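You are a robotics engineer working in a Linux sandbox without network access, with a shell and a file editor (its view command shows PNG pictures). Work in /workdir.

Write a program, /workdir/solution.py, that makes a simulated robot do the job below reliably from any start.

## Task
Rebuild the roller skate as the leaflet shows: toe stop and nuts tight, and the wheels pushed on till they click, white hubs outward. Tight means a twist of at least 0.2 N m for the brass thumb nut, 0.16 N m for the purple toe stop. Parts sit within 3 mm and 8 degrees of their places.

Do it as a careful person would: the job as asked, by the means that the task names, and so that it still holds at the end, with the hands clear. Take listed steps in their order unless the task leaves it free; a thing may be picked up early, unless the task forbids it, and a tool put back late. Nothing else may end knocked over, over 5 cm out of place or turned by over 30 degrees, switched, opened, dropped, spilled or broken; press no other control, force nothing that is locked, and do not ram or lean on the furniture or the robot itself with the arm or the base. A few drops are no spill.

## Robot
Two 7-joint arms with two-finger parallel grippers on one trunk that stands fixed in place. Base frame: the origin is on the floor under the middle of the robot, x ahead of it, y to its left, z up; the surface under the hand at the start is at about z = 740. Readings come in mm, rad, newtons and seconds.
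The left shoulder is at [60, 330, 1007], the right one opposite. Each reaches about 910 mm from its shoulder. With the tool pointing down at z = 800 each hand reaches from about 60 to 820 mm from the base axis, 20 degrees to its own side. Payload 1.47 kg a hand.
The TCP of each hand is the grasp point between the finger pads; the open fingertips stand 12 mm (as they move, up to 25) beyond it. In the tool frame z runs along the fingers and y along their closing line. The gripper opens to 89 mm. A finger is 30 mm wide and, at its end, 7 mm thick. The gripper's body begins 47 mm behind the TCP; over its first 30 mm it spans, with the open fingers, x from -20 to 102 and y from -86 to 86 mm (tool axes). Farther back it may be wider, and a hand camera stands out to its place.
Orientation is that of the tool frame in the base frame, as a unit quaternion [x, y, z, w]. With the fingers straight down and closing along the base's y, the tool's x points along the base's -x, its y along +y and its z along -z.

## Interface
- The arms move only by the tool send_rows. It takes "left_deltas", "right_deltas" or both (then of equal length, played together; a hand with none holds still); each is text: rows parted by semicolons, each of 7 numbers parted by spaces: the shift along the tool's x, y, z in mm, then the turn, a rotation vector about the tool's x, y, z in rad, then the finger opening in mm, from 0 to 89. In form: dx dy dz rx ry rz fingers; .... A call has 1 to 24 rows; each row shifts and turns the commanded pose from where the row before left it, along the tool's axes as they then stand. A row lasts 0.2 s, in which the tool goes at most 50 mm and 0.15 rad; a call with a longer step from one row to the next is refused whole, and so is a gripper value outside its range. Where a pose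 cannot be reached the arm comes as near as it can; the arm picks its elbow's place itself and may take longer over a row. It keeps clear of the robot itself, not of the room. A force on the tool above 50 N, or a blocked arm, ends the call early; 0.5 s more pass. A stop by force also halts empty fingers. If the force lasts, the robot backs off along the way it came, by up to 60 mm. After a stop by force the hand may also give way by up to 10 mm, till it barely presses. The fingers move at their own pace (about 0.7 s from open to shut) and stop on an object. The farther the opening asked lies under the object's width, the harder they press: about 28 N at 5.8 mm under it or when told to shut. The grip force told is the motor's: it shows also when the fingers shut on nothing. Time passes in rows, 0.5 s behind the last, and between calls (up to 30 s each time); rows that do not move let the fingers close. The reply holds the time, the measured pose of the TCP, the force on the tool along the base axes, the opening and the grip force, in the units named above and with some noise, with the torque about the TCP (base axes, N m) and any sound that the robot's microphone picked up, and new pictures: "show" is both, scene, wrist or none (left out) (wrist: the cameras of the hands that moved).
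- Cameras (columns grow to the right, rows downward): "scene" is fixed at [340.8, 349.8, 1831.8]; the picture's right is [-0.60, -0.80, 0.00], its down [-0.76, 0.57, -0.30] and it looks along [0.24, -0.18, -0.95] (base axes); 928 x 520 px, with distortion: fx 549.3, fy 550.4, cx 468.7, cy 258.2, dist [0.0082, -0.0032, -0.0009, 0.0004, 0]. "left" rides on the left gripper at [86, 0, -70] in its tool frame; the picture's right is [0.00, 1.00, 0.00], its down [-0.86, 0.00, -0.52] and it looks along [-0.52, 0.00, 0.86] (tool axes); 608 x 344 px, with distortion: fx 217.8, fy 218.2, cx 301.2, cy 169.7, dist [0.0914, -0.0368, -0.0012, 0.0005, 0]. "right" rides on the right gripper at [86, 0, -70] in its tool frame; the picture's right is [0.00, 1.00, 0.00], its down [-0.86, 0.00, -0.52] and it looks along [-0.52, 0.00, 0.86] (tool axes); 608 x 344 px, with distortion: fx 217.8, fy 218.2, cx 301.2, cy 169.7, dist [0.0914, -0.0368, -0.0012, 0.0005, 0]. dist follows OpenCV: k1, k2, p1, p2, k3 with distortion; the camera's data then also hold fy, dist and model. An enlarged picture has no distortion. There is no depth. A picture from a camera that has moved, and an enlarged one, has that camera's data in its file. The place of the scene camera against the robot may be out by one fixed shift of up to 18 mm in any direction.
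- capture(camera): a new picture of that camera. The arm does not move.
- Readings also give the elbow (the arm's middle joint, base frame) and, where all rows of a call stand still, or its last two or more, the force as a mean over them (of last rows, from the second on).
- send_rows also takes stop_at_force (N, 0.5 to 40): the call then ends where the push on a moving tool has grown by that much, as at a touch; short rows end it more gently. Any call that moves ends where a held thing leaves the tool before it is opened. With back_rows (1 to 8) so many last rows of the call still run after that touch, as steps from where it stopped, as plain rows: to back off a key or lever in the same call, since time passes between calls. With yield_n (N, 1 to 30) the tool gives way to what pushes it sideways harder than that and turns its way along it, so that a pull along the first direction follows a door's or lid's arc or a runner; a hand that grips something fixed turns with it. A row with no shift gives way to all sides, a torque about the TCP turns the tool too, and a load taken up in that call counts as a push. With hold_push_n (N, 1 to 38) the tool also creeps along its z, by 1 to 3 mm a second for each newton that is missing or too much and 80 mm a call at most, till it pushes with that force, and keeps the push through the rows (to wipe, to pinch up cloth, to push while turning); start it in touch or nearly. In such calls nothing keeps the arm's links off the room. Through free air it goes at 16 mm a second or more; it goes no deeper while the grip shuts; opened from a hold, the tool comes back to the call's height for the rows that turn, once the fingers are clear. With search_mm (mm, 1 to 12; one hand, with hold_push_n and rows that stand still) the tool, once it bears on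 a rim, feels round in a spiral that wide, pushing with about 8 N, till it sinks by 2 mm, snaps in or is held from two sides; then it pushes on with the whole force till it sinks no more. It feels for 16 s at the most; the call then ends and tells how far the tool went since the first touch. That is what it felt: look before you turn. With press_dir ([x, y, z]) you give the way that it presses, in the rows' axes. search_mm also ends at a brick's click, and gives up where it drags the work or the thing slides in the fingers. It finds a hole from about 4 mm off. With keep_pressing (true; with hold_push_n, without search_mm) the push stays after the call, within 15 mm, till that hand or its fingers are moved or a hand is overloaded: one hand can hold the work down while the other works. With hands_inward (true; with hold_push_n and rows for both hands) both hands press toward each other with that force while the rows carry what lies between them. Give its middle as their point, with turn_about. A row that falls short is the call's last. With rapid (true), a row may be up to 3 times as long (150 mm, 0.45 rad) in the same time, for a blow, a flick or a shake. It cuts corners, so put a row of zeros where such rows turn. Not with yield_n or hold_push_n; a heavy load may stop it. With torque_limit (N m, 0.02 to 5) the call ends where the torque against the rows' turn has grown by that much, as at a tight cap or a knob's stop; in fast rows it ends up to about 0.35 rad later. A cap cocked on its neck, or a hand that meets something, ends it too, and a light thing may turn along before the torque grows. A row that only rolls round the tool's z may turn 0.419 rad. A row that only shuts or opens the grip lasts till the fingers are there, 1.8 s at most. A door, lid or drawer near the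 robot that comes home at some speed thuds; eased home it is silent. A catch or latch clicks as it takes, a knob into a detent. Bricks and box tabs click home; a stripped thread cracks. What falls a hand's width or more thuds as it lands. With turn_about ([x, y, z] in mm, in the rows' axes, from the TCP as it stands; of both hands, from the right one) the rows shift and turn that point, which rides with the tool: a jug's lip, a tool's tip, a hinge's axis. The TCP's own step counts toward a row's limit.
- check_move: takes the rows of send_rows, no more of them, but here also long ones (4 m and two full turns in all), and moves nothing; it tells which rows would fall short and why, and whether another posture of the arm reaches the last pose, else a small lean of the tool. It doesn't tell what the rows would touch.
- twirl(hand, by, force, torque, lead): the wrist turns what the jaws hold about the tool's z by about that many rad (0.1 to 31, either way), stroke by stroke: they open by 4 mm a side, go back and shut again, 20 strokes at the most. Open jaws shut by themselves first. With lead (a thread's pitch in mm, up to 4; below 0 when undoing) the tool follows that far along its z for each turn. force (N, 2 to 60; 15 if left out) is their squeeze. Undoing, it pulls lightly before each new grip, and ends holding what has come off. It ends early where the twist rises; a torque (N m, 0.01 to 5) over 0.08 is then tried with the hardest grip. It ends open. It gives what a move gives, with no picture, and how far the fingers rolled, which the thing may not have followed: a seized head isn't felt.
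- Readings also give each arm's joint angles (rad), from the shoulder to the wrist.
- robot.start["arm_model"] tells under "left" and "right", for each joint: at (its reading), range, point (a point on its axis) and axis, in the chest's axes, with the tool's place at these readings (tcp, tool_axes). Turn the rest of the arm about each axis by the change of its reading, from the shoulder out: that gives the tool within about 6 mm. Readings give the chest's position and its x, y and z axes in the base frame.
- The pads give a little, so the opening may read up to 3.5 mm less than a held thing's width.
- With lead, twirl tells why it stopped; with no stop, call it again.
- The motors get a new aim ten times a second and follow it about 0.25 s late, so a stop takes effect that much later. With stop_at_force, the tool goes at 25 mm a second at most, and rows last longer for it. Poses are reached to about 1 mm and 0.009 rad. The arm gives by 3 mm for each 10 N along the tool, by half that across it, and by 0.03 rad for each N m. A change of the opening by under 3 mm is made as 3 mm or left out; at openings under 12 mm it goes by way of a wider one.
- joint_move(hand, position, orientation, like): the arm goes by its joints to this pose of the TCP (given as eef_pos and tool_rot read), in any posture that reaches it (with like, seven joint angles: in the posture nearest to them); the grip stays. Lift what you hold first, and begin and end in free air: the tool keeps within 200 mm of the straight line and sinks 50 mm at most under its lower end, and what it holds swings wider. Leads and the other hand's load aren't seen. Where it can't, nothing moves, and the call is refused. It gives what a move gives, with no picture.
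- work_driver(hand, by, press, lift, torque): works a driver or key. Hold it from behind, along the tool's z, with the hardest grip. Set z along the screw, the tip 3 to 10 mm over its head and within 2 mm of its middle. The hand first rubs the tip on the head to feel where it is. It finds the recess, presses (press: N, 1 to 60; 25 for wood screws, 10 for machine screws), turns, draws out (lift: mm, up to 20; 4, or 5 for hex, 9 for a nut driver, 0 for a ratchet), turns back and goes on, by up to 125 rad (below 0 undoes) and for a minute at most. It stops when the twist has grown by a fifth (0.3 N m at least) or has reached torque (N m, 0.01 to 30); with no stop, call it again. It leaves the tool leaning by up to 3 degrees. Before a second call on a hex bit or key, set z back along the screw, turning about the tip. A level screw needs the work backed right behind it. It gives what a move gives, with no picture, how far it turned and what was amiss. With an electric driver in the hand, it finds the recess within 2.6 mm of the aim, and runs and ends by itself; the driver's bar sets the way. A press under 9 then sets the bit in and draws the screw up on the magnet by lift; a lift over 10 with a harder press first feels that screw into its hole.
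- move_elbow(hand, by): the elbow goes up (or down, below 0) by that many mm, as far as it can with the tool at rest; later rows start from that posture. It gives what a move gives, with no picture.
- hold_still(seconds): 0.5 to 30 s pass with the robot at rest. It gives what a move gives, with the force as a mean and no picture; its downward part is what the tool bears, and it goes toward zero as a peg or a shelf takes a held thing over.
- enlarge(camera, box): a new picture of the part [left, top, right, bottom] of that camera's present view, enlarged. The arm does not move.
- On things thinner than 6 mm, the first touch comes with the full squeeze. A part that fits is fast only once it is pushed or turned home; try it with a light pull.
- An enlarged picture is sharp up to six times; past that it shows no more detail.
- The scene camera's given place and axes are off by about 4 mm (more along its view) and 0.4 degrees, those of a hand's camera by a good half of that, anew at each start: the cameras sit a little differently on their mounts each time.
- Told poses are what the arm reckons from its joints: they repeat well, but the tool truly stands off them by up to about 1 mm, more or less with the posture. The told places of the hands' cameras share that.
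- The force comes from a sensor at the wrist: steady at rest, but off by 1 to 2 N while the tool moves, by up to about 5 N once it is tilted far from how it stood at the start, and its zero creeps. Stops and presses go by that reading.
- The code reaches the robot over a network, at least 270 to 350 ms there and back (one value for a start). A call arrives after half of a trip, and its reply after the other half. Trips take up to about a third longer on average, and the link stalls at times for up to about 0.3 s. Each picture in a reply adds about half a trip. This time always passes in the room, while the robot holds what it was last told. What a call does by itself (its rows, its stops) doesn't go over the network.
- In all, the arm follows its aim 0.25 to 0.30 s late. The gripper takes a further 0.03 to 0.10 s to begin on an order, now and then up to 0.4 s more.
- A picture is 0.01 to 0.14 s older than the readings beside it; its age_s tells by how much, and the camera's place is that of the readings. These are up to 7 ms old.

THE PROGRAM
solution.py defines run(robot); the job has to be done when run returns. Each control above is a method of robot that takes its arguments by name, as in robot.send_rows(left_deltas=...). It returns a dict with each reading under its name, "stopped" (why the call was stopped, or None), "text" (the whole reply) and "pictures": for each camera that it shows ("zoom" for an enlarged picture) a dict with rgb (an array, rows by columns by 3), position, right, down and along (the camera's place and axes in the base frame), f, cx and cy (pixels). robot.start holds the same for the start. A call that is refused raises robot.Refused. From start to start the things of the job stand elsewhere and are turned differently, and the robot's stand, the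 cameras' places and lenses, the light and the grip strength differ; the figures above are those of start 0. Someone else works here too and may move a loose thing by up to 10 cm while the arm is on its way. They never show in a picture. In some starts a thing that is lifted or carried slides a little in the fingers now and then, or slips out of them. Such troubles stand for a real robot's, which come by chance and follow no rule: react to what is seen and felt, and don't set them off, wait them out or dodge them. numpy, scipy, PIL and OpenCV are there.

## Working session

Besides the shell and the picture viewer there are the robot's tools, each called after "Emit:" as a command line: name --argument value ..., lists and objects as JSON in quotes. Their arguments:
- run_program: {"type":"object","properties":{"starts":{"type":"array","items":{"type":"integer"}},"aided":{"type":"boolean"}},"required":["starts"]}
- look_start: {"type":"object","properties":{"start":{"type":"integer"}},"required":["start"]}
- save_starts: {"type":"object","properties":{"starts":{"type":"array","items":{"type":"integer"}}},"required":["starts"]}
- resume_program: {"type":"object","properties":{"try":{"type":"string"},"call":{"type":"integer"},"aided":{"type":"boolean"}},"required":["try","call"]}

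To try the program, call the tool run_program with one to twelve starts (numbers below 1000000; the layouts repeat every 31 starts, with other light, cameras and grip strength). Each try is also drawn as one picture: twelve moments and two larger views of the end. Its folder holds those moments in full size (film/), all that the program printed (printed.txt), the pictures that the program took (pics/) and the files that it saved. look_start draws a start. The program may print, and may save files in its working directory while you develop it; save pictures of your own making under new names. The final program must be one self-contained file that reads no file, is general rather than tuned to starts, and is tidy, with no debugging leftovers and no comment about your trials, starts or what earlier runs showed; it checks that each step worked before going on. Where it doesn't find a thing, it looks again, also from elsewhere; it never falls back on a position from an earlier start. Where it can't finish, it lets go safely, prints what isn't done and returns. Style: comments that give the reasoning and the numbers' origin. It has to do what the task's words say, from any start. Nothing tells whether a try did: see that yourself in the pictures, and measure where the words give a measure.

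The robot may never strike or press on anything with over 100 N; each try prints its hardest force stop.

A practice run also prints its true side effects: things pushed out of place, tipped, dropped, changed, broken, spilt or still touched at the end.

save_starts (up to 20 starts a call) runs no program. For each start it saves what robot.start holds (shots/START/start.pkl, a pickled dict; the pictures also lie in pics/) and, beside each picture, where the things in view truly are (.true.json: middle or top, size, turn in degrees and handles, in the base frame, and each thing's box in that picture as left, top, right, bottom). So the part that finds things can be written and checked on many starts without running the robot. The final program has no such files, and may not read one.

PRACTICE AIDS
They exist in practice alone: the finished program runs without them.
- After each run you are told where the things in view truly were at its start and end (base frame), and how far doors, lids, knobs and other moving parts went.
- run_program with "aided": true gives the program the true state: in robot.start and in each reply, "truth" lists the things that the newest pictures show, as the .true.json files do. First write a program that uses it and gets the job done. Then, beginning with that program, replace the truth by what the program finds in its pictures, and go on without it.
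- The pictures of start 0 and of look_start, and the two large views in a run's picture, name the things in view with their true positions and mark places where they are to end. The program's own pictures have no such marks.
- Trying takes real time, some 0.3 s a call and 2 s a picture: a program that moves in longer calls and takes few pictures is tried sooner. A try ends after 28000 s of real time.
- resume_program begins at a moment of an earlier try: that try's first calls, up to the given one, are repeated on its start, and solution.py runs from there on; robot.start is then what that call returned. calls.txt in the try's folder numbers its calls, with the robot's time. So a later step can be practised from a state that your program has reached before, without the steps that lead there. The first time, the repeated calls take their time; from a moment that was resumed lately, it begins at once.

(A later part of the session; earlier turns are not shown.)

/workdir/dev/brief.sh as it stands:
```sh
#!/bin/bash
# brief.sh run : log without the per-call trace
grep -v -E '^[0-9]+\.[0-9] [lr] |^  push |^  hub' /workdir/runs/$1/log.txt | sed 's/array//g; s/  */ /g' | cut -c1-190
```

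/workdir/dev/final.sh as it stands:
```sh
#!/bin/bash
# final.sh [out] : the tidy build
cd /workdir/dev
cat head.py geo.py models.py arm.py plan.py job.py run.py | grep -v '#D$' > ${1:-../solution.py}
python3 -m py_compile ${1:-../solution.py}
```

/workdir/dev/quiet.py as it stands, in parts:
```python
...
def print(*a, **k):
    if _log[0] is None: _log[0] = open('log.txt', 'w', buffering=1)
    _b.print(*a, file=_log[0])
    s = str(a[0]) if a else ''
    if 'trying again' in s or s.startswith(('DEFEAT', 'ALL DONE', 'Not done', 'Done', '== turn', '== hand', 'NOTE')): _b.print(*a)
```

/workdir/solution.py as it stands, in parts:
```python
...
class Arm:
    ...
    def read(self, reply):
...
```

Emit:
run_program --starts '[101,103,104,106,107,109,113,114]' --aided true

```text
start 101: the program ran to its end; ended at 1466 s after 735 calls; force stops 0; side effects: none; picture: runs/065_start101/film.png
truly, at the start (base frame, mm): steel washer middle [627.0, 257.0, 760.0], turned -93.0 degrees; orange cushion middle [630.0, 311.0, 756.0], turned -93.0 degrees; blue cushion middle [633.0, 366.0, 755.0], turned -93.0 degrees; steel washer middle [636.0, 421.0, 760.0], turned -93.0 degrees; skate truck middle [533.0, 440.0, 773.0], turned -3.0 degrees; steel washer middle [746.0, 3.0, 760.0], turned -93.0 degrees; orange cushion middle [743.0, -52.0, 756.0], turned -93.0 degrees; blue cushion middle [741.0, -107.0, 755.0], turned -93.0 degrees; steel washer middle [738.0, -162.0, 760.0], turned -93.0 degrees; skate truck middle [634.0, -170.0, 773.0], turned -3.0 degrees; pink wheel middle [522.0, 259.0, 780.0], turned -53.0 degrees; pink wheel middle [526.0, 327.0, 780.0], turned -53.0 degrees; brass thumb nut middle [639.0, 479.0, 755.0], turned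 -93.0 degrees; pink wheel middle [641.0, 11.0, 780.0], turned -115.0 degrees; pink wheel middle [638.0, -57.0, 780.0], turned -115.0 degrees; brass thumb nut middle [735.0, -220.0, 755.0], turned -93.0 degrees
truly, at the end (base frame, mm): steel washer middle [760.0, 111.0, 912.0], turned -57.0 degrees; orange cushion middle [760.0, 110.0, 921.0], turned -165.0 degrees; blue cushion middle [760.0, 110.0, 938.0], turned -82.0 degrees; steel washer middle [759.0, 110.0, 946.0], turned -21.0 degrees; skate truck middle [663.0, 111.0, 926.0], turned 180.0 degrees; steel washer middle [677.0, 110.0, 946.0], turned 176.0 degrees; orange cushion middle [675.0, 110.0, 921.0], turned -101.0 degrees; blue cushion middle [676.0, 110.0, 938.0], turned -138.0 degrees; steel washer middle [675.0, 109.0, 912.0], turned -22.0 degrees; skate truck middle [772.0, 110.0, 926.0], turned -2.0 degrees; pink wheel middle [522.0, 259.0, 780.0], turned -86.0 degrees; pink wheel middle [526.0, 327.0, 780.0], turned -73.0 degrees; brass thumb nut middle [760.0, 110.0, 954.0], turned 10.0 degrees; pink wheel middle [641.0, 11.0, 780.0], turned -179.0 degrees; pink wheel middle [638.0, -57.0, 780.0], turned -5.0 degrees; brass thumb nut middle [676.0, 110.0, 954.0], turned 105.0 degrees
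NOTE dropped front brass thumb nut [-17. -13.   0.]
ALL DONE

start 103: the program ran to its end; ended at 1771 s after 888 calls; force stops 0; side effects: none; picture: runs/065_start103/film.png
truly, at the start (base frame, mm): steel washer middle [669.0, 278.0, 760.0], turned -103.0 degrees; orange cushion middle [682.0, 332.0, 756.0], turned -103.0 degrees; blue cushion middle [694.0, 386.0, 755.0], turned -103.0 degrees; steel washer middle [706.0, 439.0, 760.0], turned -103.0 degrees; skate truck middle [608.0, 475.0, 773.0], turned -13.0 degrees; steel washer middle [740.0, -112.0, 760.0], turned -80.0 degrees; orange cushion middle [750.0, -166.0, 756.0], turned -80.0 degrees; blue cushion middle [760.0, -220.0, 755.0], turned -80.0 degrees; steel washer middle [769.0, -274.0, 760.0], turned -80.0 degrees; skate truck middle [669.0, -305.0, 773.0], turned 10.0 degrees; pink wheel middle [566.0, 299.0, 780.0], turned -80.0 degrees; pink wheel middle [581.0, 365.0, 780.0], turned -80.0 degrees; brass thumb nut middle [719.0, 496.0, 755.0], turned -103.0 degrees; pink wheel middle [637.0, -127.0, 780.0], turned -103.0 degrees; pink wheel middle [648.0, -194.0, 780.0], turned -103.0 degrees; brass thumb nut middle [779.0, -332.0, 755.0], turned -80.0 degrees
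truly, at the end (base frame, mm): steel washer middle [759.0, 110.0, 946.0], turned -104.0 degrees; orange cushion middle [761.0, 110.0, 921.0], turned -69.0 degrees; blue cushion middle [759.0, 110.0, 938.0], turned -37.0 degrees; steel washer middle [759.0, 110.0, 912.0], turned -70.0 degrees; skate truck middle [773.0, 110.0, 926.0], turned 0.0 degrees; steel washer middle [677.0, 110.0, 912.0], turned -21.0 degrees; orange cushion middle [677.0, 110.0, 921.0], turned -7.0 degrees; blue cushion middle [677.0, 109.0, 938.0], turned -23.0 degrees; steel washer middle [677.0, 110.0, 946.0], turned -25.0 degrees; skate truck middle [663.0, 110.0, 926.0], turned 177.0 degrees; pink wheel middle [566.0, 299.0, 780.0], turned -142.0 degrees; pink wheel middle [581.0, 365.0, 780.0], turned -138.0 degrees; brass thumb nut middle [760.0, 110.0, 954.0], turned -36.0 degrees; pink wheel middle [637.0, -127.0, 780.0], turned -92.0 degrees; pink wheel middle [648.0, -194.0, 780.0], turned -59.0 degrees; brass thumb nut middle [676.0, 110.0, 954.0], turned 179.0 degrees
NOTE inject trouble the toe stop slipped out of the fingers
NOTE dropped front brass thumb nut [-14. -11.  -0.]
== turn over brass thumb nut: right cost 10.17 w 26.0 z [ 0.75  0.13 -0.64]  
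ALL DONE

start 104: the program ran to its end; ended at 1731 s after 908 calls; force stops 0; side effects: none; picture: runs/065_start104/film.png
truly, at the start (base frame, mm): steel washer middle [694.0, 231.0, 760.0], turned -94.0 degrees; orange cushion middle [698.0, 285.0, 756.0], turned -94.0 degrees; blue cushion middle [702.0, 340.0, 755.0], turned -94.0 degrees; steel washer middle [705.0, 395.0, 760.0], turned -94.0 degrees; skate truck middle [603.0, 415.0, 773.0], turned -4.0 degrees; steel washer middle [693.0, -113.0, 760.0], turned -90.0 degrees; orange cushion middle [693.0, -168.0, 756.0], turned -90.0 degrees; blue cushion middle [694.0, -223.0, 755.0], turned -90.0 degrees; steel washer middle [694.0, -278.0, 760.0], turned -90.0 degrees; skate truck middle [590.0, -292.0, 773.0], turned 0.0 degrees; pink wheel middle [589.0, 235.0, 780.0], turned -71.0 degrees; pink wheel middle [594.0, 303.0, 780.0], turned -72.0 degrees; brass thumb nut middle [709.0, 453.0, 755.0], turned -94.0 degrees; pink wheel middle [588.0, -111.0, 780.0], turned -112.0 degrees; pink wheel middle [588.0, -179.0, 780.0], turned -112.0 degrees; brass thumb nut middle [694.0, -336.0, 755.0], turned -90.0 degrees
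truly, at the end (base frame, mm): steel washer middle [760.0, 110.0, 912.0], turned -44.0 degrees; orange cushion middle [760.0, 110.0, 921.0], turned -164.0 degrees; blue cushion middle [760.0, 110.0, 938.0], turned -31.0 degrees; steel washer middle [759.0, 110.0, 946.0], turned -20.0 degrees; skate truck middle [772.0, 110.0, 926.0], turned -2.0 degrees; steel washer middle [677.0, 110.0, 946.0], turned -47.0 degrees; orange cushion middle [676.0, 110.0, 921.0], turned 1.0 degrees; blue cushion middle [676.0, 109.0, 938.0], turned -27.0 degrees; steel washer middle [676.0, 110.0, 912.0], turned 2.0 degrees; skate truck middle [663.0, 110.0, 926.0], turned 178.0 degrees; pink wheel middle [588.0, 234.0, 780.0], turned 176.0 degrees; pink wheel middle [593.0, 302.0, 780.0], turned -4.0 degrees; brass thumb nut middle [760.0, 110.0, 954.0], turned -67.0 degrees; pink wheel middle [588.0, -111.0, 780.0], turned -107.0 degrees; pink wheel middle [588.0, -179.0, 780.0], turned -85.0 degrees; brass thumb nut middle [676.0, 110.0, 954.0], turned 54.0 degrees
NOTE inject trouble the brass thumb nut slipped out of the fingers
NOTE dropped front brass thumb nut [-15.  18.  -0.]
ALL DONE

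start 106: the program ran to its end; ended at 2045 s after 895 calls; force stops 0; side effects: none; picture: runs/065_start106/film.png
truly, at the start (base frame, mm): steel washer middle [695.0, 264.0, 760.0], turned -95.0 degrees; orange cushion middle [700.0, 319.0, 756.0], turned -95.0 degrees; blue cushion middle [705.0, 374.0, 755.0], turned -95.0 degrees; steel washer middle [709.0, 428.0, 760.0], turned -95.0 degrees; skate truck middle [607.0, 450.0, 773.0], turned -5.0 degrees; steel washer middle [749.0, -12.0, 760.0], turned -85.0 degrees; orange cushion middle [754.0, -67.0, 756.0], turned -85.0 degrees; blue cushion middle [759.0, -121.0, 755.0], turned -85.0 degrees; steel washer middle [763.0, -176.0, 760.0], turned -85.0 degrees; skate truck middle [661.0, -199.0, 773.0], turned 5.0 degrees; pink wheel middle [590.0, 270.0, 780.0], turned -72.0 degrees; pink wheel middle [596.0, 337.0, 780.0], turned -72.0 degrees; brass thumb nut middle [714.0, 486.0, 755.0], turned -95.0 degrees; pink wheel middle [644.0, -18.0, 780.0], turned -107.0 degrees; pink wheel middle [650.0, -86.0, 780.0], turned -107.0 degrees; brass thumb nut middle [769.0, -234.0, 755.0], turned -85.0 degrees
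truly, at the end (base frame, mm): steel washer middle [760.0, 110.0, 912.0], turned -59.0 degrees; orange cushion middle [760.0, 110.0, 921.0], turned -60.0 degrees; blue cushion middle [760.0, 110.0, 938.0], turned -32.0 degrees; steel washer middle [760.0, 110.0, 946.0], turned -23.0 degrees; skate truck middle [663.0, 110.0, 926.0], turned 178.0 degrees; steel washer middle [676.0, 109.0, 912.0], turned -80.0 degrees; orange cushion middle [675.0, 110.0, 921.0], turned -91.0 degrees; blue cushion middle [676.0, 110.0, 938.0], turned -146.0 degrees; steel washer middle [677.0, 110.0, 946.0], turned -102.0 degrees; skate truck middle [772.0, 110.0, 926.0], turned -2.0 degrees; pink wheel middle [590.0, 270.0, 780.0], turned -115.0 degrees; pink wheel middle [596.0, 337.0, 780.0], turned -118.0 degrees; brass thumb nut middle [760.0, 110.0, 954.0], turned 13.0 degrees; pink wheel middle [644.0, -18.0, 780.0], turned -49.0 degrees; pink wheel middle [650.0, -86.0, 780.0], turned -15.0 degrees; brass thumb nut middle [676.0, 110.0, 954.0], turned 136.0 degrees
NOTE inject trouble the fingers closed to 0.0 mm on the toe stop
== turn: drag toe stop right 3.7 [596.47 103.46 771.03] [-35.   -60.62   0.  ] [ 0.65  0.55 -0.53]
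NOTE dropped lower front steel washer [-13.  18.   0.]
== turn: drag steel washer left 5.3 [647.93 195.86 744.63] [-70.   0.   0.] [ 0.51 -0.26 -0.82]
NOTE dropped front brass thumb nut [  5. -21.  -0.]
front brass thumb nut: the brass thumb nut has not taken the thread, so it must be upside down; trying again
== turn over brass thumb nut: left cost 8.24 w 26.0 z [ 0.16  0.06 -0.98] [ 657.97   31.01 1023.75] fit
ALL DONE

start 107: the program ran to its end; ended at 1654 s after 761 calls; force stops 0; side effects: none; picture: runs/065_start107/film.png
truly, at the start (base frame, mm): steel washer middle [705.0, 254.0, 760.0], turned -85.0 degrees; orange cushion middle [699.0, 309.0, 756.0], turned -85.0 degrees; blue cushion middle [694.0, 364.0, 755.0], turned -85.0 degrees; steel washer middle [689.0, 419.0, 760.0], turned -85.0 degrees; skate truck middle [584.0, 422.0, 773.0], turned 5.0 degrees; steel washer middle [731.0, -48.0, 760.0], turned -81.0 degrees; orange cushion middle [740.0, -102.0, 756.0], turned -81.0 degrees; blue cushion middle [749.0, -157.0, 755.0], turned -81.0 degrees; steel washer middle [758.0, -211.0, 760.0], turned -81.0 degrees; skate truck middle [658.0, -241.0, 773.0], turned 9.0 degrees; pink wheel middle [600.0, 241.0, 780.0], turned -62.0 degrees; pink wheel middle [594.0, 309.0, 780.0], turned -62.0 degrees; brass thumb nut middle [683.0, 476.0, 755.0], turned -85.0 degrees; pink wheel middle [627.0, -62.0, 780.0], turned -103.0 degrees; pink wheel middle [638.0, -129.0, 780.0], turned -103.0 degrees; brass thumb nut middle [768.0, -268.0, 755.0], turned -81.0 degrees
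truly, at the end (base frame, mm): steel washer middle [760.0, 110.0, 912.0], turned -53.0 degrees; orange cushion middle [760.0, 111.0, 921.0], turned -161.0 degrees; blue cushion middle [760.0, 111.0, 938.0], turned -26.0 degrees; steel washer middle [759.0, 110.0, 946.0], turned -15.0 degrees; skate truck middle [772.0, 110.0, 926.0], turned -2.0 degrees; steel washer middle [677.0, 110.0, 946.0], turned -149.0 degrees; orange cushion middle [676.0, 110.0, 921.0], turned -21.0 degrees; blue cushion middle [677.0, 110.0, 938.0], turned -44.0 degrees; steel washer middle [676.0, 110.0, 912.0], turned -9.0 degrees; skate truck middle [663.0, 110.0, 926.0], turned 178.0 degrees; pink wheel middle [600.0, 241.0, 780.0], turned -96.0 degrees; pink wheel middle [594.0, 309.0, 780.0], turned -97.0 degrees; brass thumb nut middle [760.0, 110.0, 954.0], turned 16.0 degrees; pink wheel middle [627.0, -62.0, 780.0], turned -145.0 degrees; pink wheel middle [638.0, -129.0, 780.0], turned -15.0 degrees; brass thumb nut middle [676.0, 110.0, 954.0], turned 45.0 degrees
NOTE dropped front brass thumb nut [  5. -24.  -0.]
front brass thumb nut: the brass thumb nut has not taken the thread, so it must be upside down; trying again
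== turn over brass thumb nut: left cost 8.30 w 26.0 z [ 0.16  0.06 -0.98] [ 659.3    30.36 1023.52] fit
ALL DONE

start 109: the program ran to its end; ended at 3210 s after 1363 calls; force stops 0; side effects: none; picture: runs/065_start109/film.png
truly, at the start (base frame, mm): steel washer middle [722.0, 309.0, 760.0], turned -94.0 degrees; orange cushion middle [726.0, 364.0, 756.0], turned -94.0 degrees; blue cushion middle [729.0, 419.0, 755.0], turned -94.0 degrees; steel washer middle [732.0, 474.0, 760.0], turned -94.0 degrees; skate truck middle [629.0, 493.0, 773.0], turned -4.0 degrees; steel washer middle [739.0, -78.0, 760.0], turned -73.0 degrees; orange cushion middle [755.0, -130.0, 756.0], turned -73.0 degrees; blue cushion middle [772.0, -183.0, 755.0], turned -73.0 degrees; steel washer middle [788.0, -235.0, 760.0], turned -73.0 degrees; skate truck middle [693.0, -279.0, 773.0], turned 17.0 degrees; pink wheel middle [617.0, 312.0, 780.0], turned -71.0 degrees; pink wheel middle [622.0, 380.0, 780.0], turned -71.0 degrees; brass thumb nut middle [736.0, 531.0, 755.0], turned -94.0 degrees; pink wheel middle [638.0, -106.0, 780.0], turned -95.0 degrees; pink wheel middle [658.0, -171.0, 780.0], turned -95.0 degrees; brass thumb nut middle [806.0, -291.0, 755.0], turned -73.0 degrees
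truly, at the end (base frame, mm): steel washer middle [760.0, 110.0, 912.0], turned -168.0 degrees; orange cushion middle [760.0, 110.0, 921.0], turned -60.0 degrees; blue cushion middle [760.0, 110.0, 938.0], turned -33.0 degrees; steel washer middle [760.0, 110.0, 946.0], turned -35.0 degrees; skate truck middle [772.0, 110.0, 926.0], turned -2.0 degrees; steel washer middle [676.0, 110.0, 946.0], turned 93.0 degrees; orange cushion middle [675.0, 109.0, 921.0], turned -9.0 degrees; blue cushion middle [676.0, 110.0, 938.0], turned -127.0 degrees; steel washer middle [676.0, 110.0, 912.0], turned -9.0 degrees; skate truck middle [663.0, 109.0, 926.0], turned 180.0 degrees; pink wheel middle [617.0, 313.0, 780.0], turned -4.0 degrees; pink wheel middle [621.0, 380.0, 780.0], turned -179.0 degrees; brass thumb nut middle [760.0, 110.0, 954.0], turned -14.0 degrees; pink wheel middle [638.0, -106.0, 780.0], turned -162.0 degrees; pink wheel middle [658.0, -171.0, 780.0], turned -162.0 degrees; brass thumb nut middle [948.0, 227.0, 748.0], turned 102.0 degrees
NOTE dropped lower front steel washer [-12.  13.  -0.]
NOTE dropped front brass thumb nut [ 8. 18.  0.]
== turn: drag brass thumb nut right 65.6 [624.95 -81.53 762.16] [-60.62  35.     0.  ] [-0.03  0.08 -1.  ]
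DEFEAT a brass thumb nut lies where the fingers cannot get at it
Not done: front brass thumb nut not fitted; rear left wheel not fitted; rear right wheel not fitted; front right wheel not fitted; front left wheel not fitted.

start 113: the program ran to its end; ended at 1497 s after 755 calls; force stops 0; side effects: none; picture: runs/065_start113/film.png
truly, at the start (base frame, mm): steel washer middle [668.0, 262.0, 760.0], turned -92.0 degrees; orange cushion middle [670.0, 317.0, 756.0], turned -92.0 degrees; blue cushion middle [671.0, 372.0, 755.0], turned -92.0 degrees; steel washer middle [673.0, 427.0, 760.0], turned -92.0 degrees; skate truck middle [569.0, 443.0, 773.0], turned -2.0 degrees; steel washer middle [740.0, -88.0, 760.0], turned -84.0 degrees; orange cushion middle [746.0, -143.0, 756.0], turned -84.0 degrees; blue cushion middle [751.0, -197.0, 755.0], turned -84.0 degrees; steel washer middle [756.0, -252.0, 760.0], turned -84.0 degrees; skate truck middle [654.0, -275.0, 773.0], turned 6.0 degrees; pink wheel middle [563.0, 262.0, 780.0], turned -69.0 degrees; pink wheel middle [565.0, 330.0, 780.0], turned -69.0 degrees; brass thumb nut middle [675.0, 485.0, 755.0], turned -92.0 degrees; pink wheel middle [636.0, -95.0, 780.0], turned -107.0 degrees; pink wheel middle [642.0, -163.0, 780.0], turned -107.0 degrees; brass thumb nut middle [762.0, -310.0, 755.0], turned -84.0 degrees
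truly, at the end (base frame, mm): steel washer middle [760.0, 111.0, 912.0], turned -59.0 degrees; orange cushion middle [760.0, 110.0, 921.0], turned -60.0 degrees; blue cushion middle [760.0, 110.0, 938.0], turned -83.0 degrees; steel washer middle [760.0, 110.0, 946.0], turned -17.0 degrees; skate truck middle [772.0, 110.0, 926.0], turned -2.0 degrees; steel washer middle [677.0, 110.0, 946.0], turned -57.0 degrees; orange cushion middle [676.0, 111.0, 921.0], turned -22.0 degrees; blue cushion middle [676.0, 110.0, 938.0], turned -133.0 degrees; steel washer middle [676.0, 110.0, 912.0], turned -10.0 degrees; skate truck middle [663.0, 110.0, 926.0], turned 178.0 degrees; pink wheel middle [563.0, 262.0, 780.0], turned -25.0 degrees; pink wheel middle [565.0, 330.0, 780.0], turned -45.0 degrees; brass thumb nut middle [760.0, 110.0, 954.0], turned 6.0 degrees; pink wheel middle [636.0, -95.0, 780.0], turned -108.0 degrees; pink wheel middle [642.0, -163.0, 780.0], turned -77.0 degrees; brass thumb nut middle [676.0, 110.0, 954.0], turned -22.0 degrees
NOTE inject trouble the fingers closed to 0.0 mm on the brass thumb nut
ALL DONE

start 114: the program ran to its end; ended at 1702 s after 813 calls; force stops 0; side effects: none; picture: runs/065_start114/film.png
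truly, at the start (base frame, mm): steel washer middle [716.0, 274.0, 760.0], turned -74.0 degrees; orange cushion middle [701.0, 327.0, 756.0], turned -74.0 degrees; blue cushion middle [685.0, 380.0, 755.0], turned -74.0 degrees; steel washer middle [670.0, 433.0, 760.0], turned -74.0 degrees; skate truck middle [566.0, 416.0, 773.0], turned 16.0 degrees; steel washer middle [659.0, -138.0, 760.0], turned -89.0 degrees; orange cushion middle [661.0, -193.0, 756.0], turned -89.0 degrees; blue cushion middle [662.0, -248.0, 755.0], turned -89.0 degrees; steel washer middle [664.0, -303.0, 760.0], turned -89.0 degrees; skate truck middle [560.0, -319.0, 773.0], turned 1.0 degrees; pink wheel middle [616.0, 242.0, 780.0], turned -51.0 degrees; pink wheel middle [597.0, 307.0, 780.0], turned -51.0 degrees; brass thumb nut middle [654.0, 488.0, 755.0], turned -74.0 degrees; pink wheel middle [554.0, -138.0, 780.0], turned -111.0 degrees; pink wheel middle [556.0, -206.0, 780.0], turned -111.0 degrees; brass thumb nut middle [665.0, -361.0, 755.0], turned -89.0 degrees
truly, at the end (base frame, mm): steel washer middle [759.0, 110.0, 912.0], turned -41.0 degrees; orange cushion middle [761.0, 110.0, 921.0], turned -141.0 degrees; blue cushion middle [760.0, 110.0, 938.0], turned -14.0 degrees; steel washer middle [759.0, 110.0, 946.0], turned -5.0 degrees; skate truck middle [773.0, 110.0, 926.0], turned -2.0 degrees; steel washer middle [677.0, 110.0, 946.0], turned 2.0 degrees; orange cushion middle [677.0, 110.0, 921.0], turned 0.0 degrees; blue cushion middle [676.0, 110.0, 938.0], turned -31.0 degrees; steel washer middle [676.0, 111.0, 912.0], turned 6.0 degrees; skate truck middle [663.0, 110.0, 926.0], turned 178.0 degrees; pink wheel middle [616.0, 242.0, 780.0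], turned 12.0 degrees; pink wheel middle [597.0, 307.0, 780.0], turned -12.0 degrees; brass thumb nut middle [760.0, 110.0, 954.0], turned 26.0 degrees; pink wheel middle [554.0, -138.0, 780.0], turned -55.0 degrees; pink wheel middle [556.0, -206.0, 780.0], turned -37.0 degrees; brass thumb nut middle [676.0, 110.0, 954.0], turned -82.0 degrees
NOTE dropped upper front steel washer [-17.  17.  -0.]
NOTE dropped front brass thumb nut [  7. -14.   0.]
== turn: drag brass thumb nut right 6.3 [815.92 -74.77 765.41] [-60.62 -35.     0.  ] [ 0.57 -0.07 -0.82]
ALL DONE
```

```bash
cd /workdir/dev; ./final.sh; for s in 101 103 104 106 107 109 113 114; do echo "--- $s"; ./brief.sh 065_start$s | grep -A3 -E "^== (toe stop|rear brass).* 9[3-6][0-9]\.[0-9]*\] z" | grep -E "^==|top|stroke" | cut -c1-110; ./brief.sh 065_start$s | grep tightened | tr '\n' ';'; echo; done; ./brief.sh 065_start109 | sed -n '/NOTE dropped front brass/,$p' | grep -B4 -E "room -?[0-5]\.[0-9] True" | cut -c1-150 | head -50
```

```text
--- 101
== rear brass thumb nut: left cost 4.61 from [758.48 110.04 962.29] z [ 0.49 0.41 -0.77] -> [ 0.49 0.41 -0.77]
 stroke 8.7 False 120 [ 2.37 -0.55 8.12] F [ 6.3 1.3 -0.1] 25.6
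 top 0.69
 tightened 0.518 drift -0.008 4; tightened 0.132 drift -0.062 8; tightened 0.371 drift -0.044 8; tightened 0.294 drift 0.049 8;
--- 103
== rear brass thumb nut: left cost 4.67 from [762.16 109.82 963.72] z [ 0.49 0.42 -0.77] -> [ 0.49 0.42 -0.77]
 stroke 8.7 True 110 [-1.89 -1.23 9.02] F [-1.7 0.3 1.3] 25.7
 top -0.78
 tightened 0.027 drift -0.029 8; tightened 0.439 drift -0.011 2; tightened 0.0 drift -0.044 8; tightened 0.034 drift -0.054 8; tightened 0.359 drift -0.054 8; tightened 0.257 drift -0.026 8; tightened 0.366 drift -0.01 1;
--- 104
== toe stop: left cost 3.41 from [605.84 107.15 936.07] z [ 0.32 0.12 -0.94] -> [ 0.32 0.12 -0.94] arc 180
 pick toe stop 0.67 (([606.07, 107.54, 936.25]), ([0.23, 0.39, 0.18]), ([-0., 0., -0.]))
 stroke 7.3 False 180 [1.82 2.21 7.02] F [0.5 3.7 4.1] 37.9
 top -1.45
 tightened 0.714 drift 0.001 7; tightened 0.0 drift 0.06 8; tightened 0.237 drift -0.002 8; tightened 0.242 drift 0.074 8; tightened 0.36 drift -0.009 7; tightened 0.167 drift -0.005 8; tightened 0.21 drift -0.013 8; tightened 0.313 drift -0.003 8;
--- 106
== rear brass thumb nut: left cost 4.63 from [760.19 110.54 962.68] z [ 0.49 0.41 -0.77] -> [ 0.49 0.41 -0.77]
 stroke 8.7 False 110 [ 0.31 -2.11 8.64] F [ 7.1 -2.4 0.9] 25.5
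 top -0.23
 tightened 0.566 drift -0.003 7; tightened 0.185 drift 0.009 8; tightened 0.311 drift -0.016 8; tightened 0.254 drift 0.01 8; tightened 0.277 drift 0.026 8;
--- 107
== rear brass thumb nut: left cost 4.66 from [761.3 110.5 962.7] z [ 0.49 0.41 -0.77] -> [ 0.49 0.41 -0.77] ar
 stroke 8.7 False 110 [-1.14 -0.85 8.13] F [ 1.4 -2.4 1.1] 25.9
 top 0.07
 tightened 0.751 drift 0.019 7; tightened 0.184 drift 0.032 8; tightened 0.274 drift 0.009 8; tightened 0.052 drift 0.003 8; tightened 0.331 drift -0.007 8;
--- 109
== toe stop: left cost 3.41 from [606.43 109.51 935.55] z [ 0.32 0.12 -0.94] -> [ 0.32 0.12 -0.94] arc 180
 pick toe stop 0.66 (([606.9 , 109.46, 935.61]), ([ 0.48, -0.06, 0.06]), ([-0., 0., -0.]))
 stroke 7.3 False 180 [0.92 1.1 6.8 ] F [3.3 1.8 2.1] 37.2
 top -1.13
== rear brass thumb nut: left cost 4.64 from [759.25 109.15 962.64] z [ 0.49 0.41 -0.77] -> [ 0.49 0.41 -0.77]
 stroke 8.7 False 110 [0.13 0.67 8.29] F [-3.2 3.2 0.6] 26.0
 top 0.3
 tightened 0.295 drift 0.012 3; tightened 0.253 drift -0.017 8; tightened 0.295 drift -0.037 8;
--- 113
== toe stop: left cost 3.42 from [606.26 109.66 936.17] z [ 0.32 0.12 -0.94] -> [ 0.32 0.12 -0.94] arc 180
 pick toe stop 0.72 (([606.29, 109.59, 936.54]), ([ 0.03, -0.07, 0.37]), ([-0., 0., -0.]))
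 stroke 7.3 False 180 [1.76 0.47 6.51] F [3.5 2.6 0.9] 37.2
 top -1.86
== rear brass thumb nut: left cost 4.64 from [759.13 109.17 962.89] z [ 0.49 0.41 -0.77] -> [ 0.49 0.41 -0.77]
 stroke 8.7 False 110 [1.65 0.44 8.31] F [-0.4 2. 0.5] 25.6
 top -0.14
 tightened 0.525 drift 0.005 7; tightened 0.163 drift 0.006 8; tightened 0.18 drift -0.01 8; tightened 0.348 drift 0.002 5; tightened 0.189 drift 0.009 8; tightened 0.292 drift 0.004 8;
--- 114
== toe stop: left cost 3.32 from [608.24 108.72 936.39] z [-0.12 0.32 -0.94] -> [-0.12 0.32 -0.94] arc 180
 pick toe stop 0.77 (([608.06, 110.76, 936.6 ]), ([-0.19, 2.04, 0.21]), ([-0., -0., 0.]))
 stroke 7.3 False 180 [-0.42 2.08 6.59] F [-4.5 -0.5 3.6] 37.6
 top -2.02
== rear brass thumb nut: left cost 4.68 from [761.22 108.49 963.09] z [ 0.49 0.41 -0.77] -> [ 0.49 0.41 -0.77]
 stroke 8.7 True 110 [-2.87 0.76 8.19] F [ 0.1 0.4 -1.1] 26.8
 top 0.15
 tightened 0.283 drift 0.019 6; tightened 0.041 drift -0.077 8; tightened 0.03 drift -0.021 8; tightened 0.323 drift -0.05 8; tightened 0.202 drift 0.104 8; tightened 0.302 drift 0.062 8;
 room 26.2 True
 stray 0.57 [748.53 89.08 957.39] [ 1. -0. -0.02]
 two looks 0.3 [753.76 88.48 949.2 ] [ 1. 0. -0.] leaning 0.31 [751.06 88.24 948.32] [ 1. -0. -0.02]
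 air 196.5
 room 2.1 True
 stray 0.66 [756.99 89.43 956.3 ] [ 1. -0. -0.02]
 two looks 0.27 [751.49 92.22 974.99] [ 1. -0. 0.] leaning 0.31 [752.12 91.18 975.46] [-0.99 -0.01 0.15]
 air 222.2
 room 0.2 True
--
 wide brass thumb nut [737.58 201.3 755. ] [[813.0, 306.0, 746.0], [836.0, 316.0, 746.0], [813.0, 275.0, 746.0], [835.0, 279.0, 746.0], [665.0, 300.0,
 stray 0.41 [820.76 306.81 745.25] [-0.82 0.03 0.57]
 two looks 0.19 [822.31 308.62 757.89] [1. 0. 0.] leaning 0.29 [817.57 303.35 759.5 ] [-0.84 0.03 0.54]
 air 5.9
 room 0.0 True
 stray 0.42 [819.29 305.28 752.51] [-0.83 0.03 0.55]
 two looks 0.2 [824.49 306.45 754.08] [ 1. 0. -0.] leaning 0.3 [818.37 304.13 756.68] [-0.83 0.03 0.55]
 air 3.1
 room 0.0 True
 stray 0.4 [818.94 305.18 753.78] [-0.84 0.04 0.55]
 two looks 0.2 [824.42 306.56 753.94] [ 1. 0. -0.] leaning 0.29 [818.64 304.82 755.23] [-0.84 0.04 0.54]
 air 1.6
 room 0.0 True
--
 wide brass thumb nut [737.26 18.3 755. ] [[638.0, -80.0, 756.0], [738.0, -71.0, 756.0], [661.0, -79.0, 756.0], [673.0, -119.0, 756.0], [615.0, -88.0,
 stray 0.39 [634.14 -76.86 762.72] [ 0.99 0. -0.1 ]
 two looks 0.24 [631.63 -79.94 746.97] [ 1. -0. -0.] leaning 0.38 [625.18 -82.22 749.46] [ 0.99 0. -0.14]
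 air -13.9
 room -4.0 True
--
 room -15.6 True
 stray 0.41 [442.42 116.39 752.67] [-0.95 0.01 0.33]
 two looks 0.27 [443.78 121.08 747.92] [ 1. -0. -0.] leaning 0.3 [440.93 116.1 747.17] [-0.94 0.01 0.34]
 air -4.8
 room 0.0 True
--
 room -6.3 True
 stray 0.36 [444.31 167.45 752.72] [ 1. -0. 0.06]
 two looks 0.26 [444.32 167.24 749.13] [1. 0. 0.] leaning 0.33 [446.94 167.31 749.41] [-0.94 0. 0.33]
 air -4.3
 room 0.0 True
--
 room -7.3 True
 stray 0.44 [442.39 -3.79 752.93] [-0.95 0.01 0.33]
 two looks 0.24 [443.56 -4.42 748.27] [1. 0. 0.] leaning 0.27 [440.91 -6.43 747.52] [-0.95 0. 0.32]
 air -4.5
 room 0.0 True
 stray 0.42 [452.64 -53.32 752.89] [ 1. -0. -0.]
 two looks 0.29 [452.82 -52.22 753.58] [ 1. 0. -0.] leaning 0.3 [452.86 -52.34 753.83] [ 1. 0. -0.02]
 air 0.8
```

View /workdir/runs/065_start109/film.png

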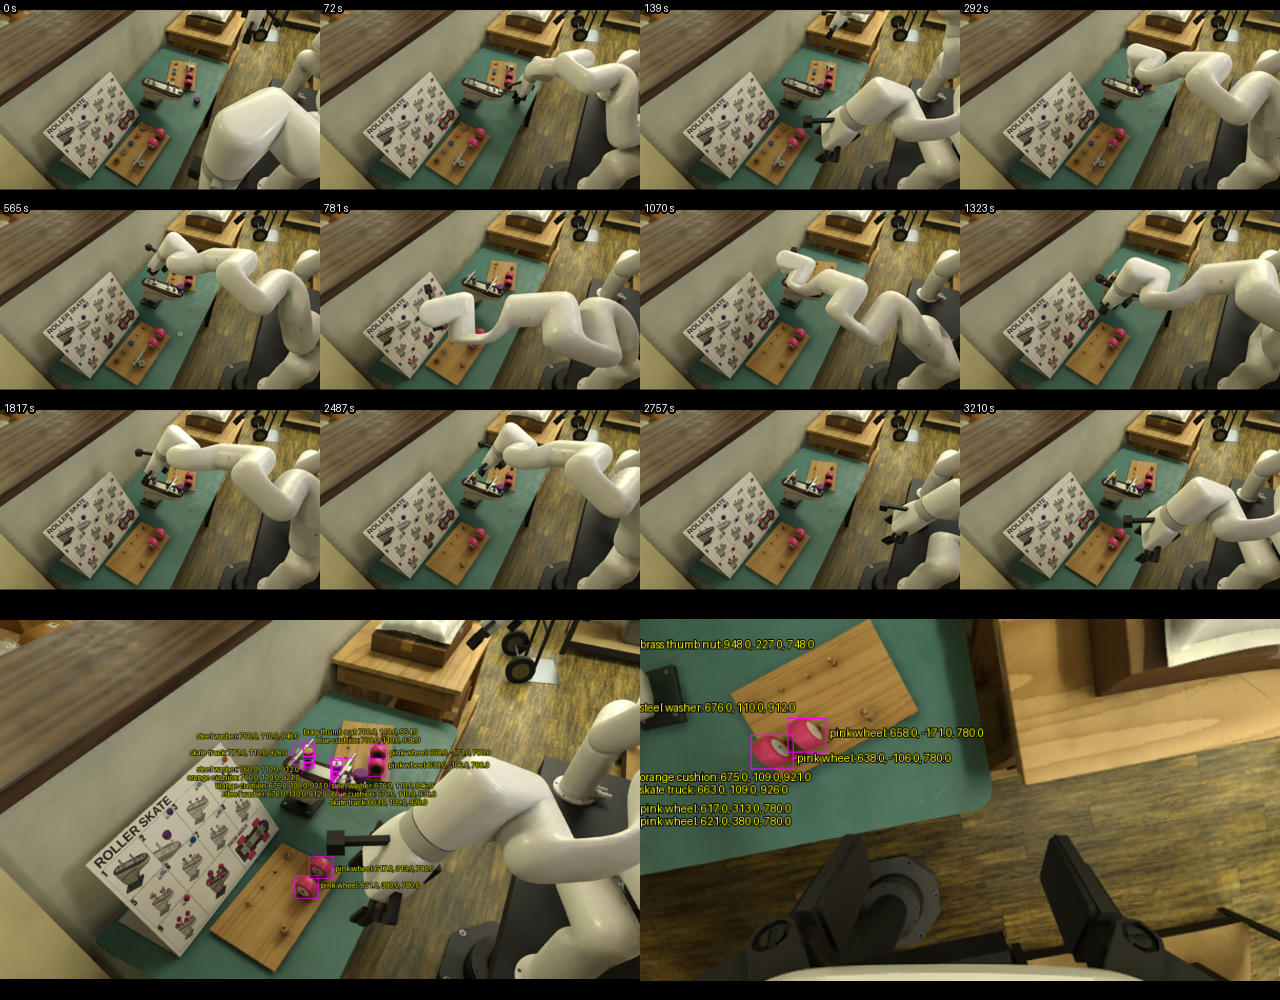

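```bash
cd /workdir/dev; ./final.sh; cp ../solution.py final_v2.py; cd ..; wc -l solution.py; awk 'length>120' solution.py; grep -n -i -E "#D|save_fit|pickle|open\(|trace\(|truth|start [0-9]|trial|earlier run" solution.py; grep -n "print(" solution.py; python3 -m pyflakes solution.py 2>&1 | head; python3 - <<'EOF'
import ast,re
src=open('/workdir/solution.py').read()
t=ast.parse(src)
names=[n.name for n in ast.walk(t) if isinstance(n,(ast.FunctionDef,ast.ClassDef))]
names+=[x.id for n in t.body if isinstance(n,ast.Assign) for tg in n.targets for x in ast.walk(tg) if isinstance(x,ast.Name)]
print([n for n in names if len(re.findall(r'\b'+n+r'\b',src))<2])
exec(src)
print('loads')
EOF
```

```text
1949 solution.py
1908:                print(f'{slot.name}: {trouble}; trying again')
1946:        print(f'Giving up: {why}.')
1949:    print(f'Not done: {"; ".join(job.undone())}.' if job.undone() else 'Done: the skate is rebuilt.')
python3.13: No module named pyflakes
['run']
loads
```

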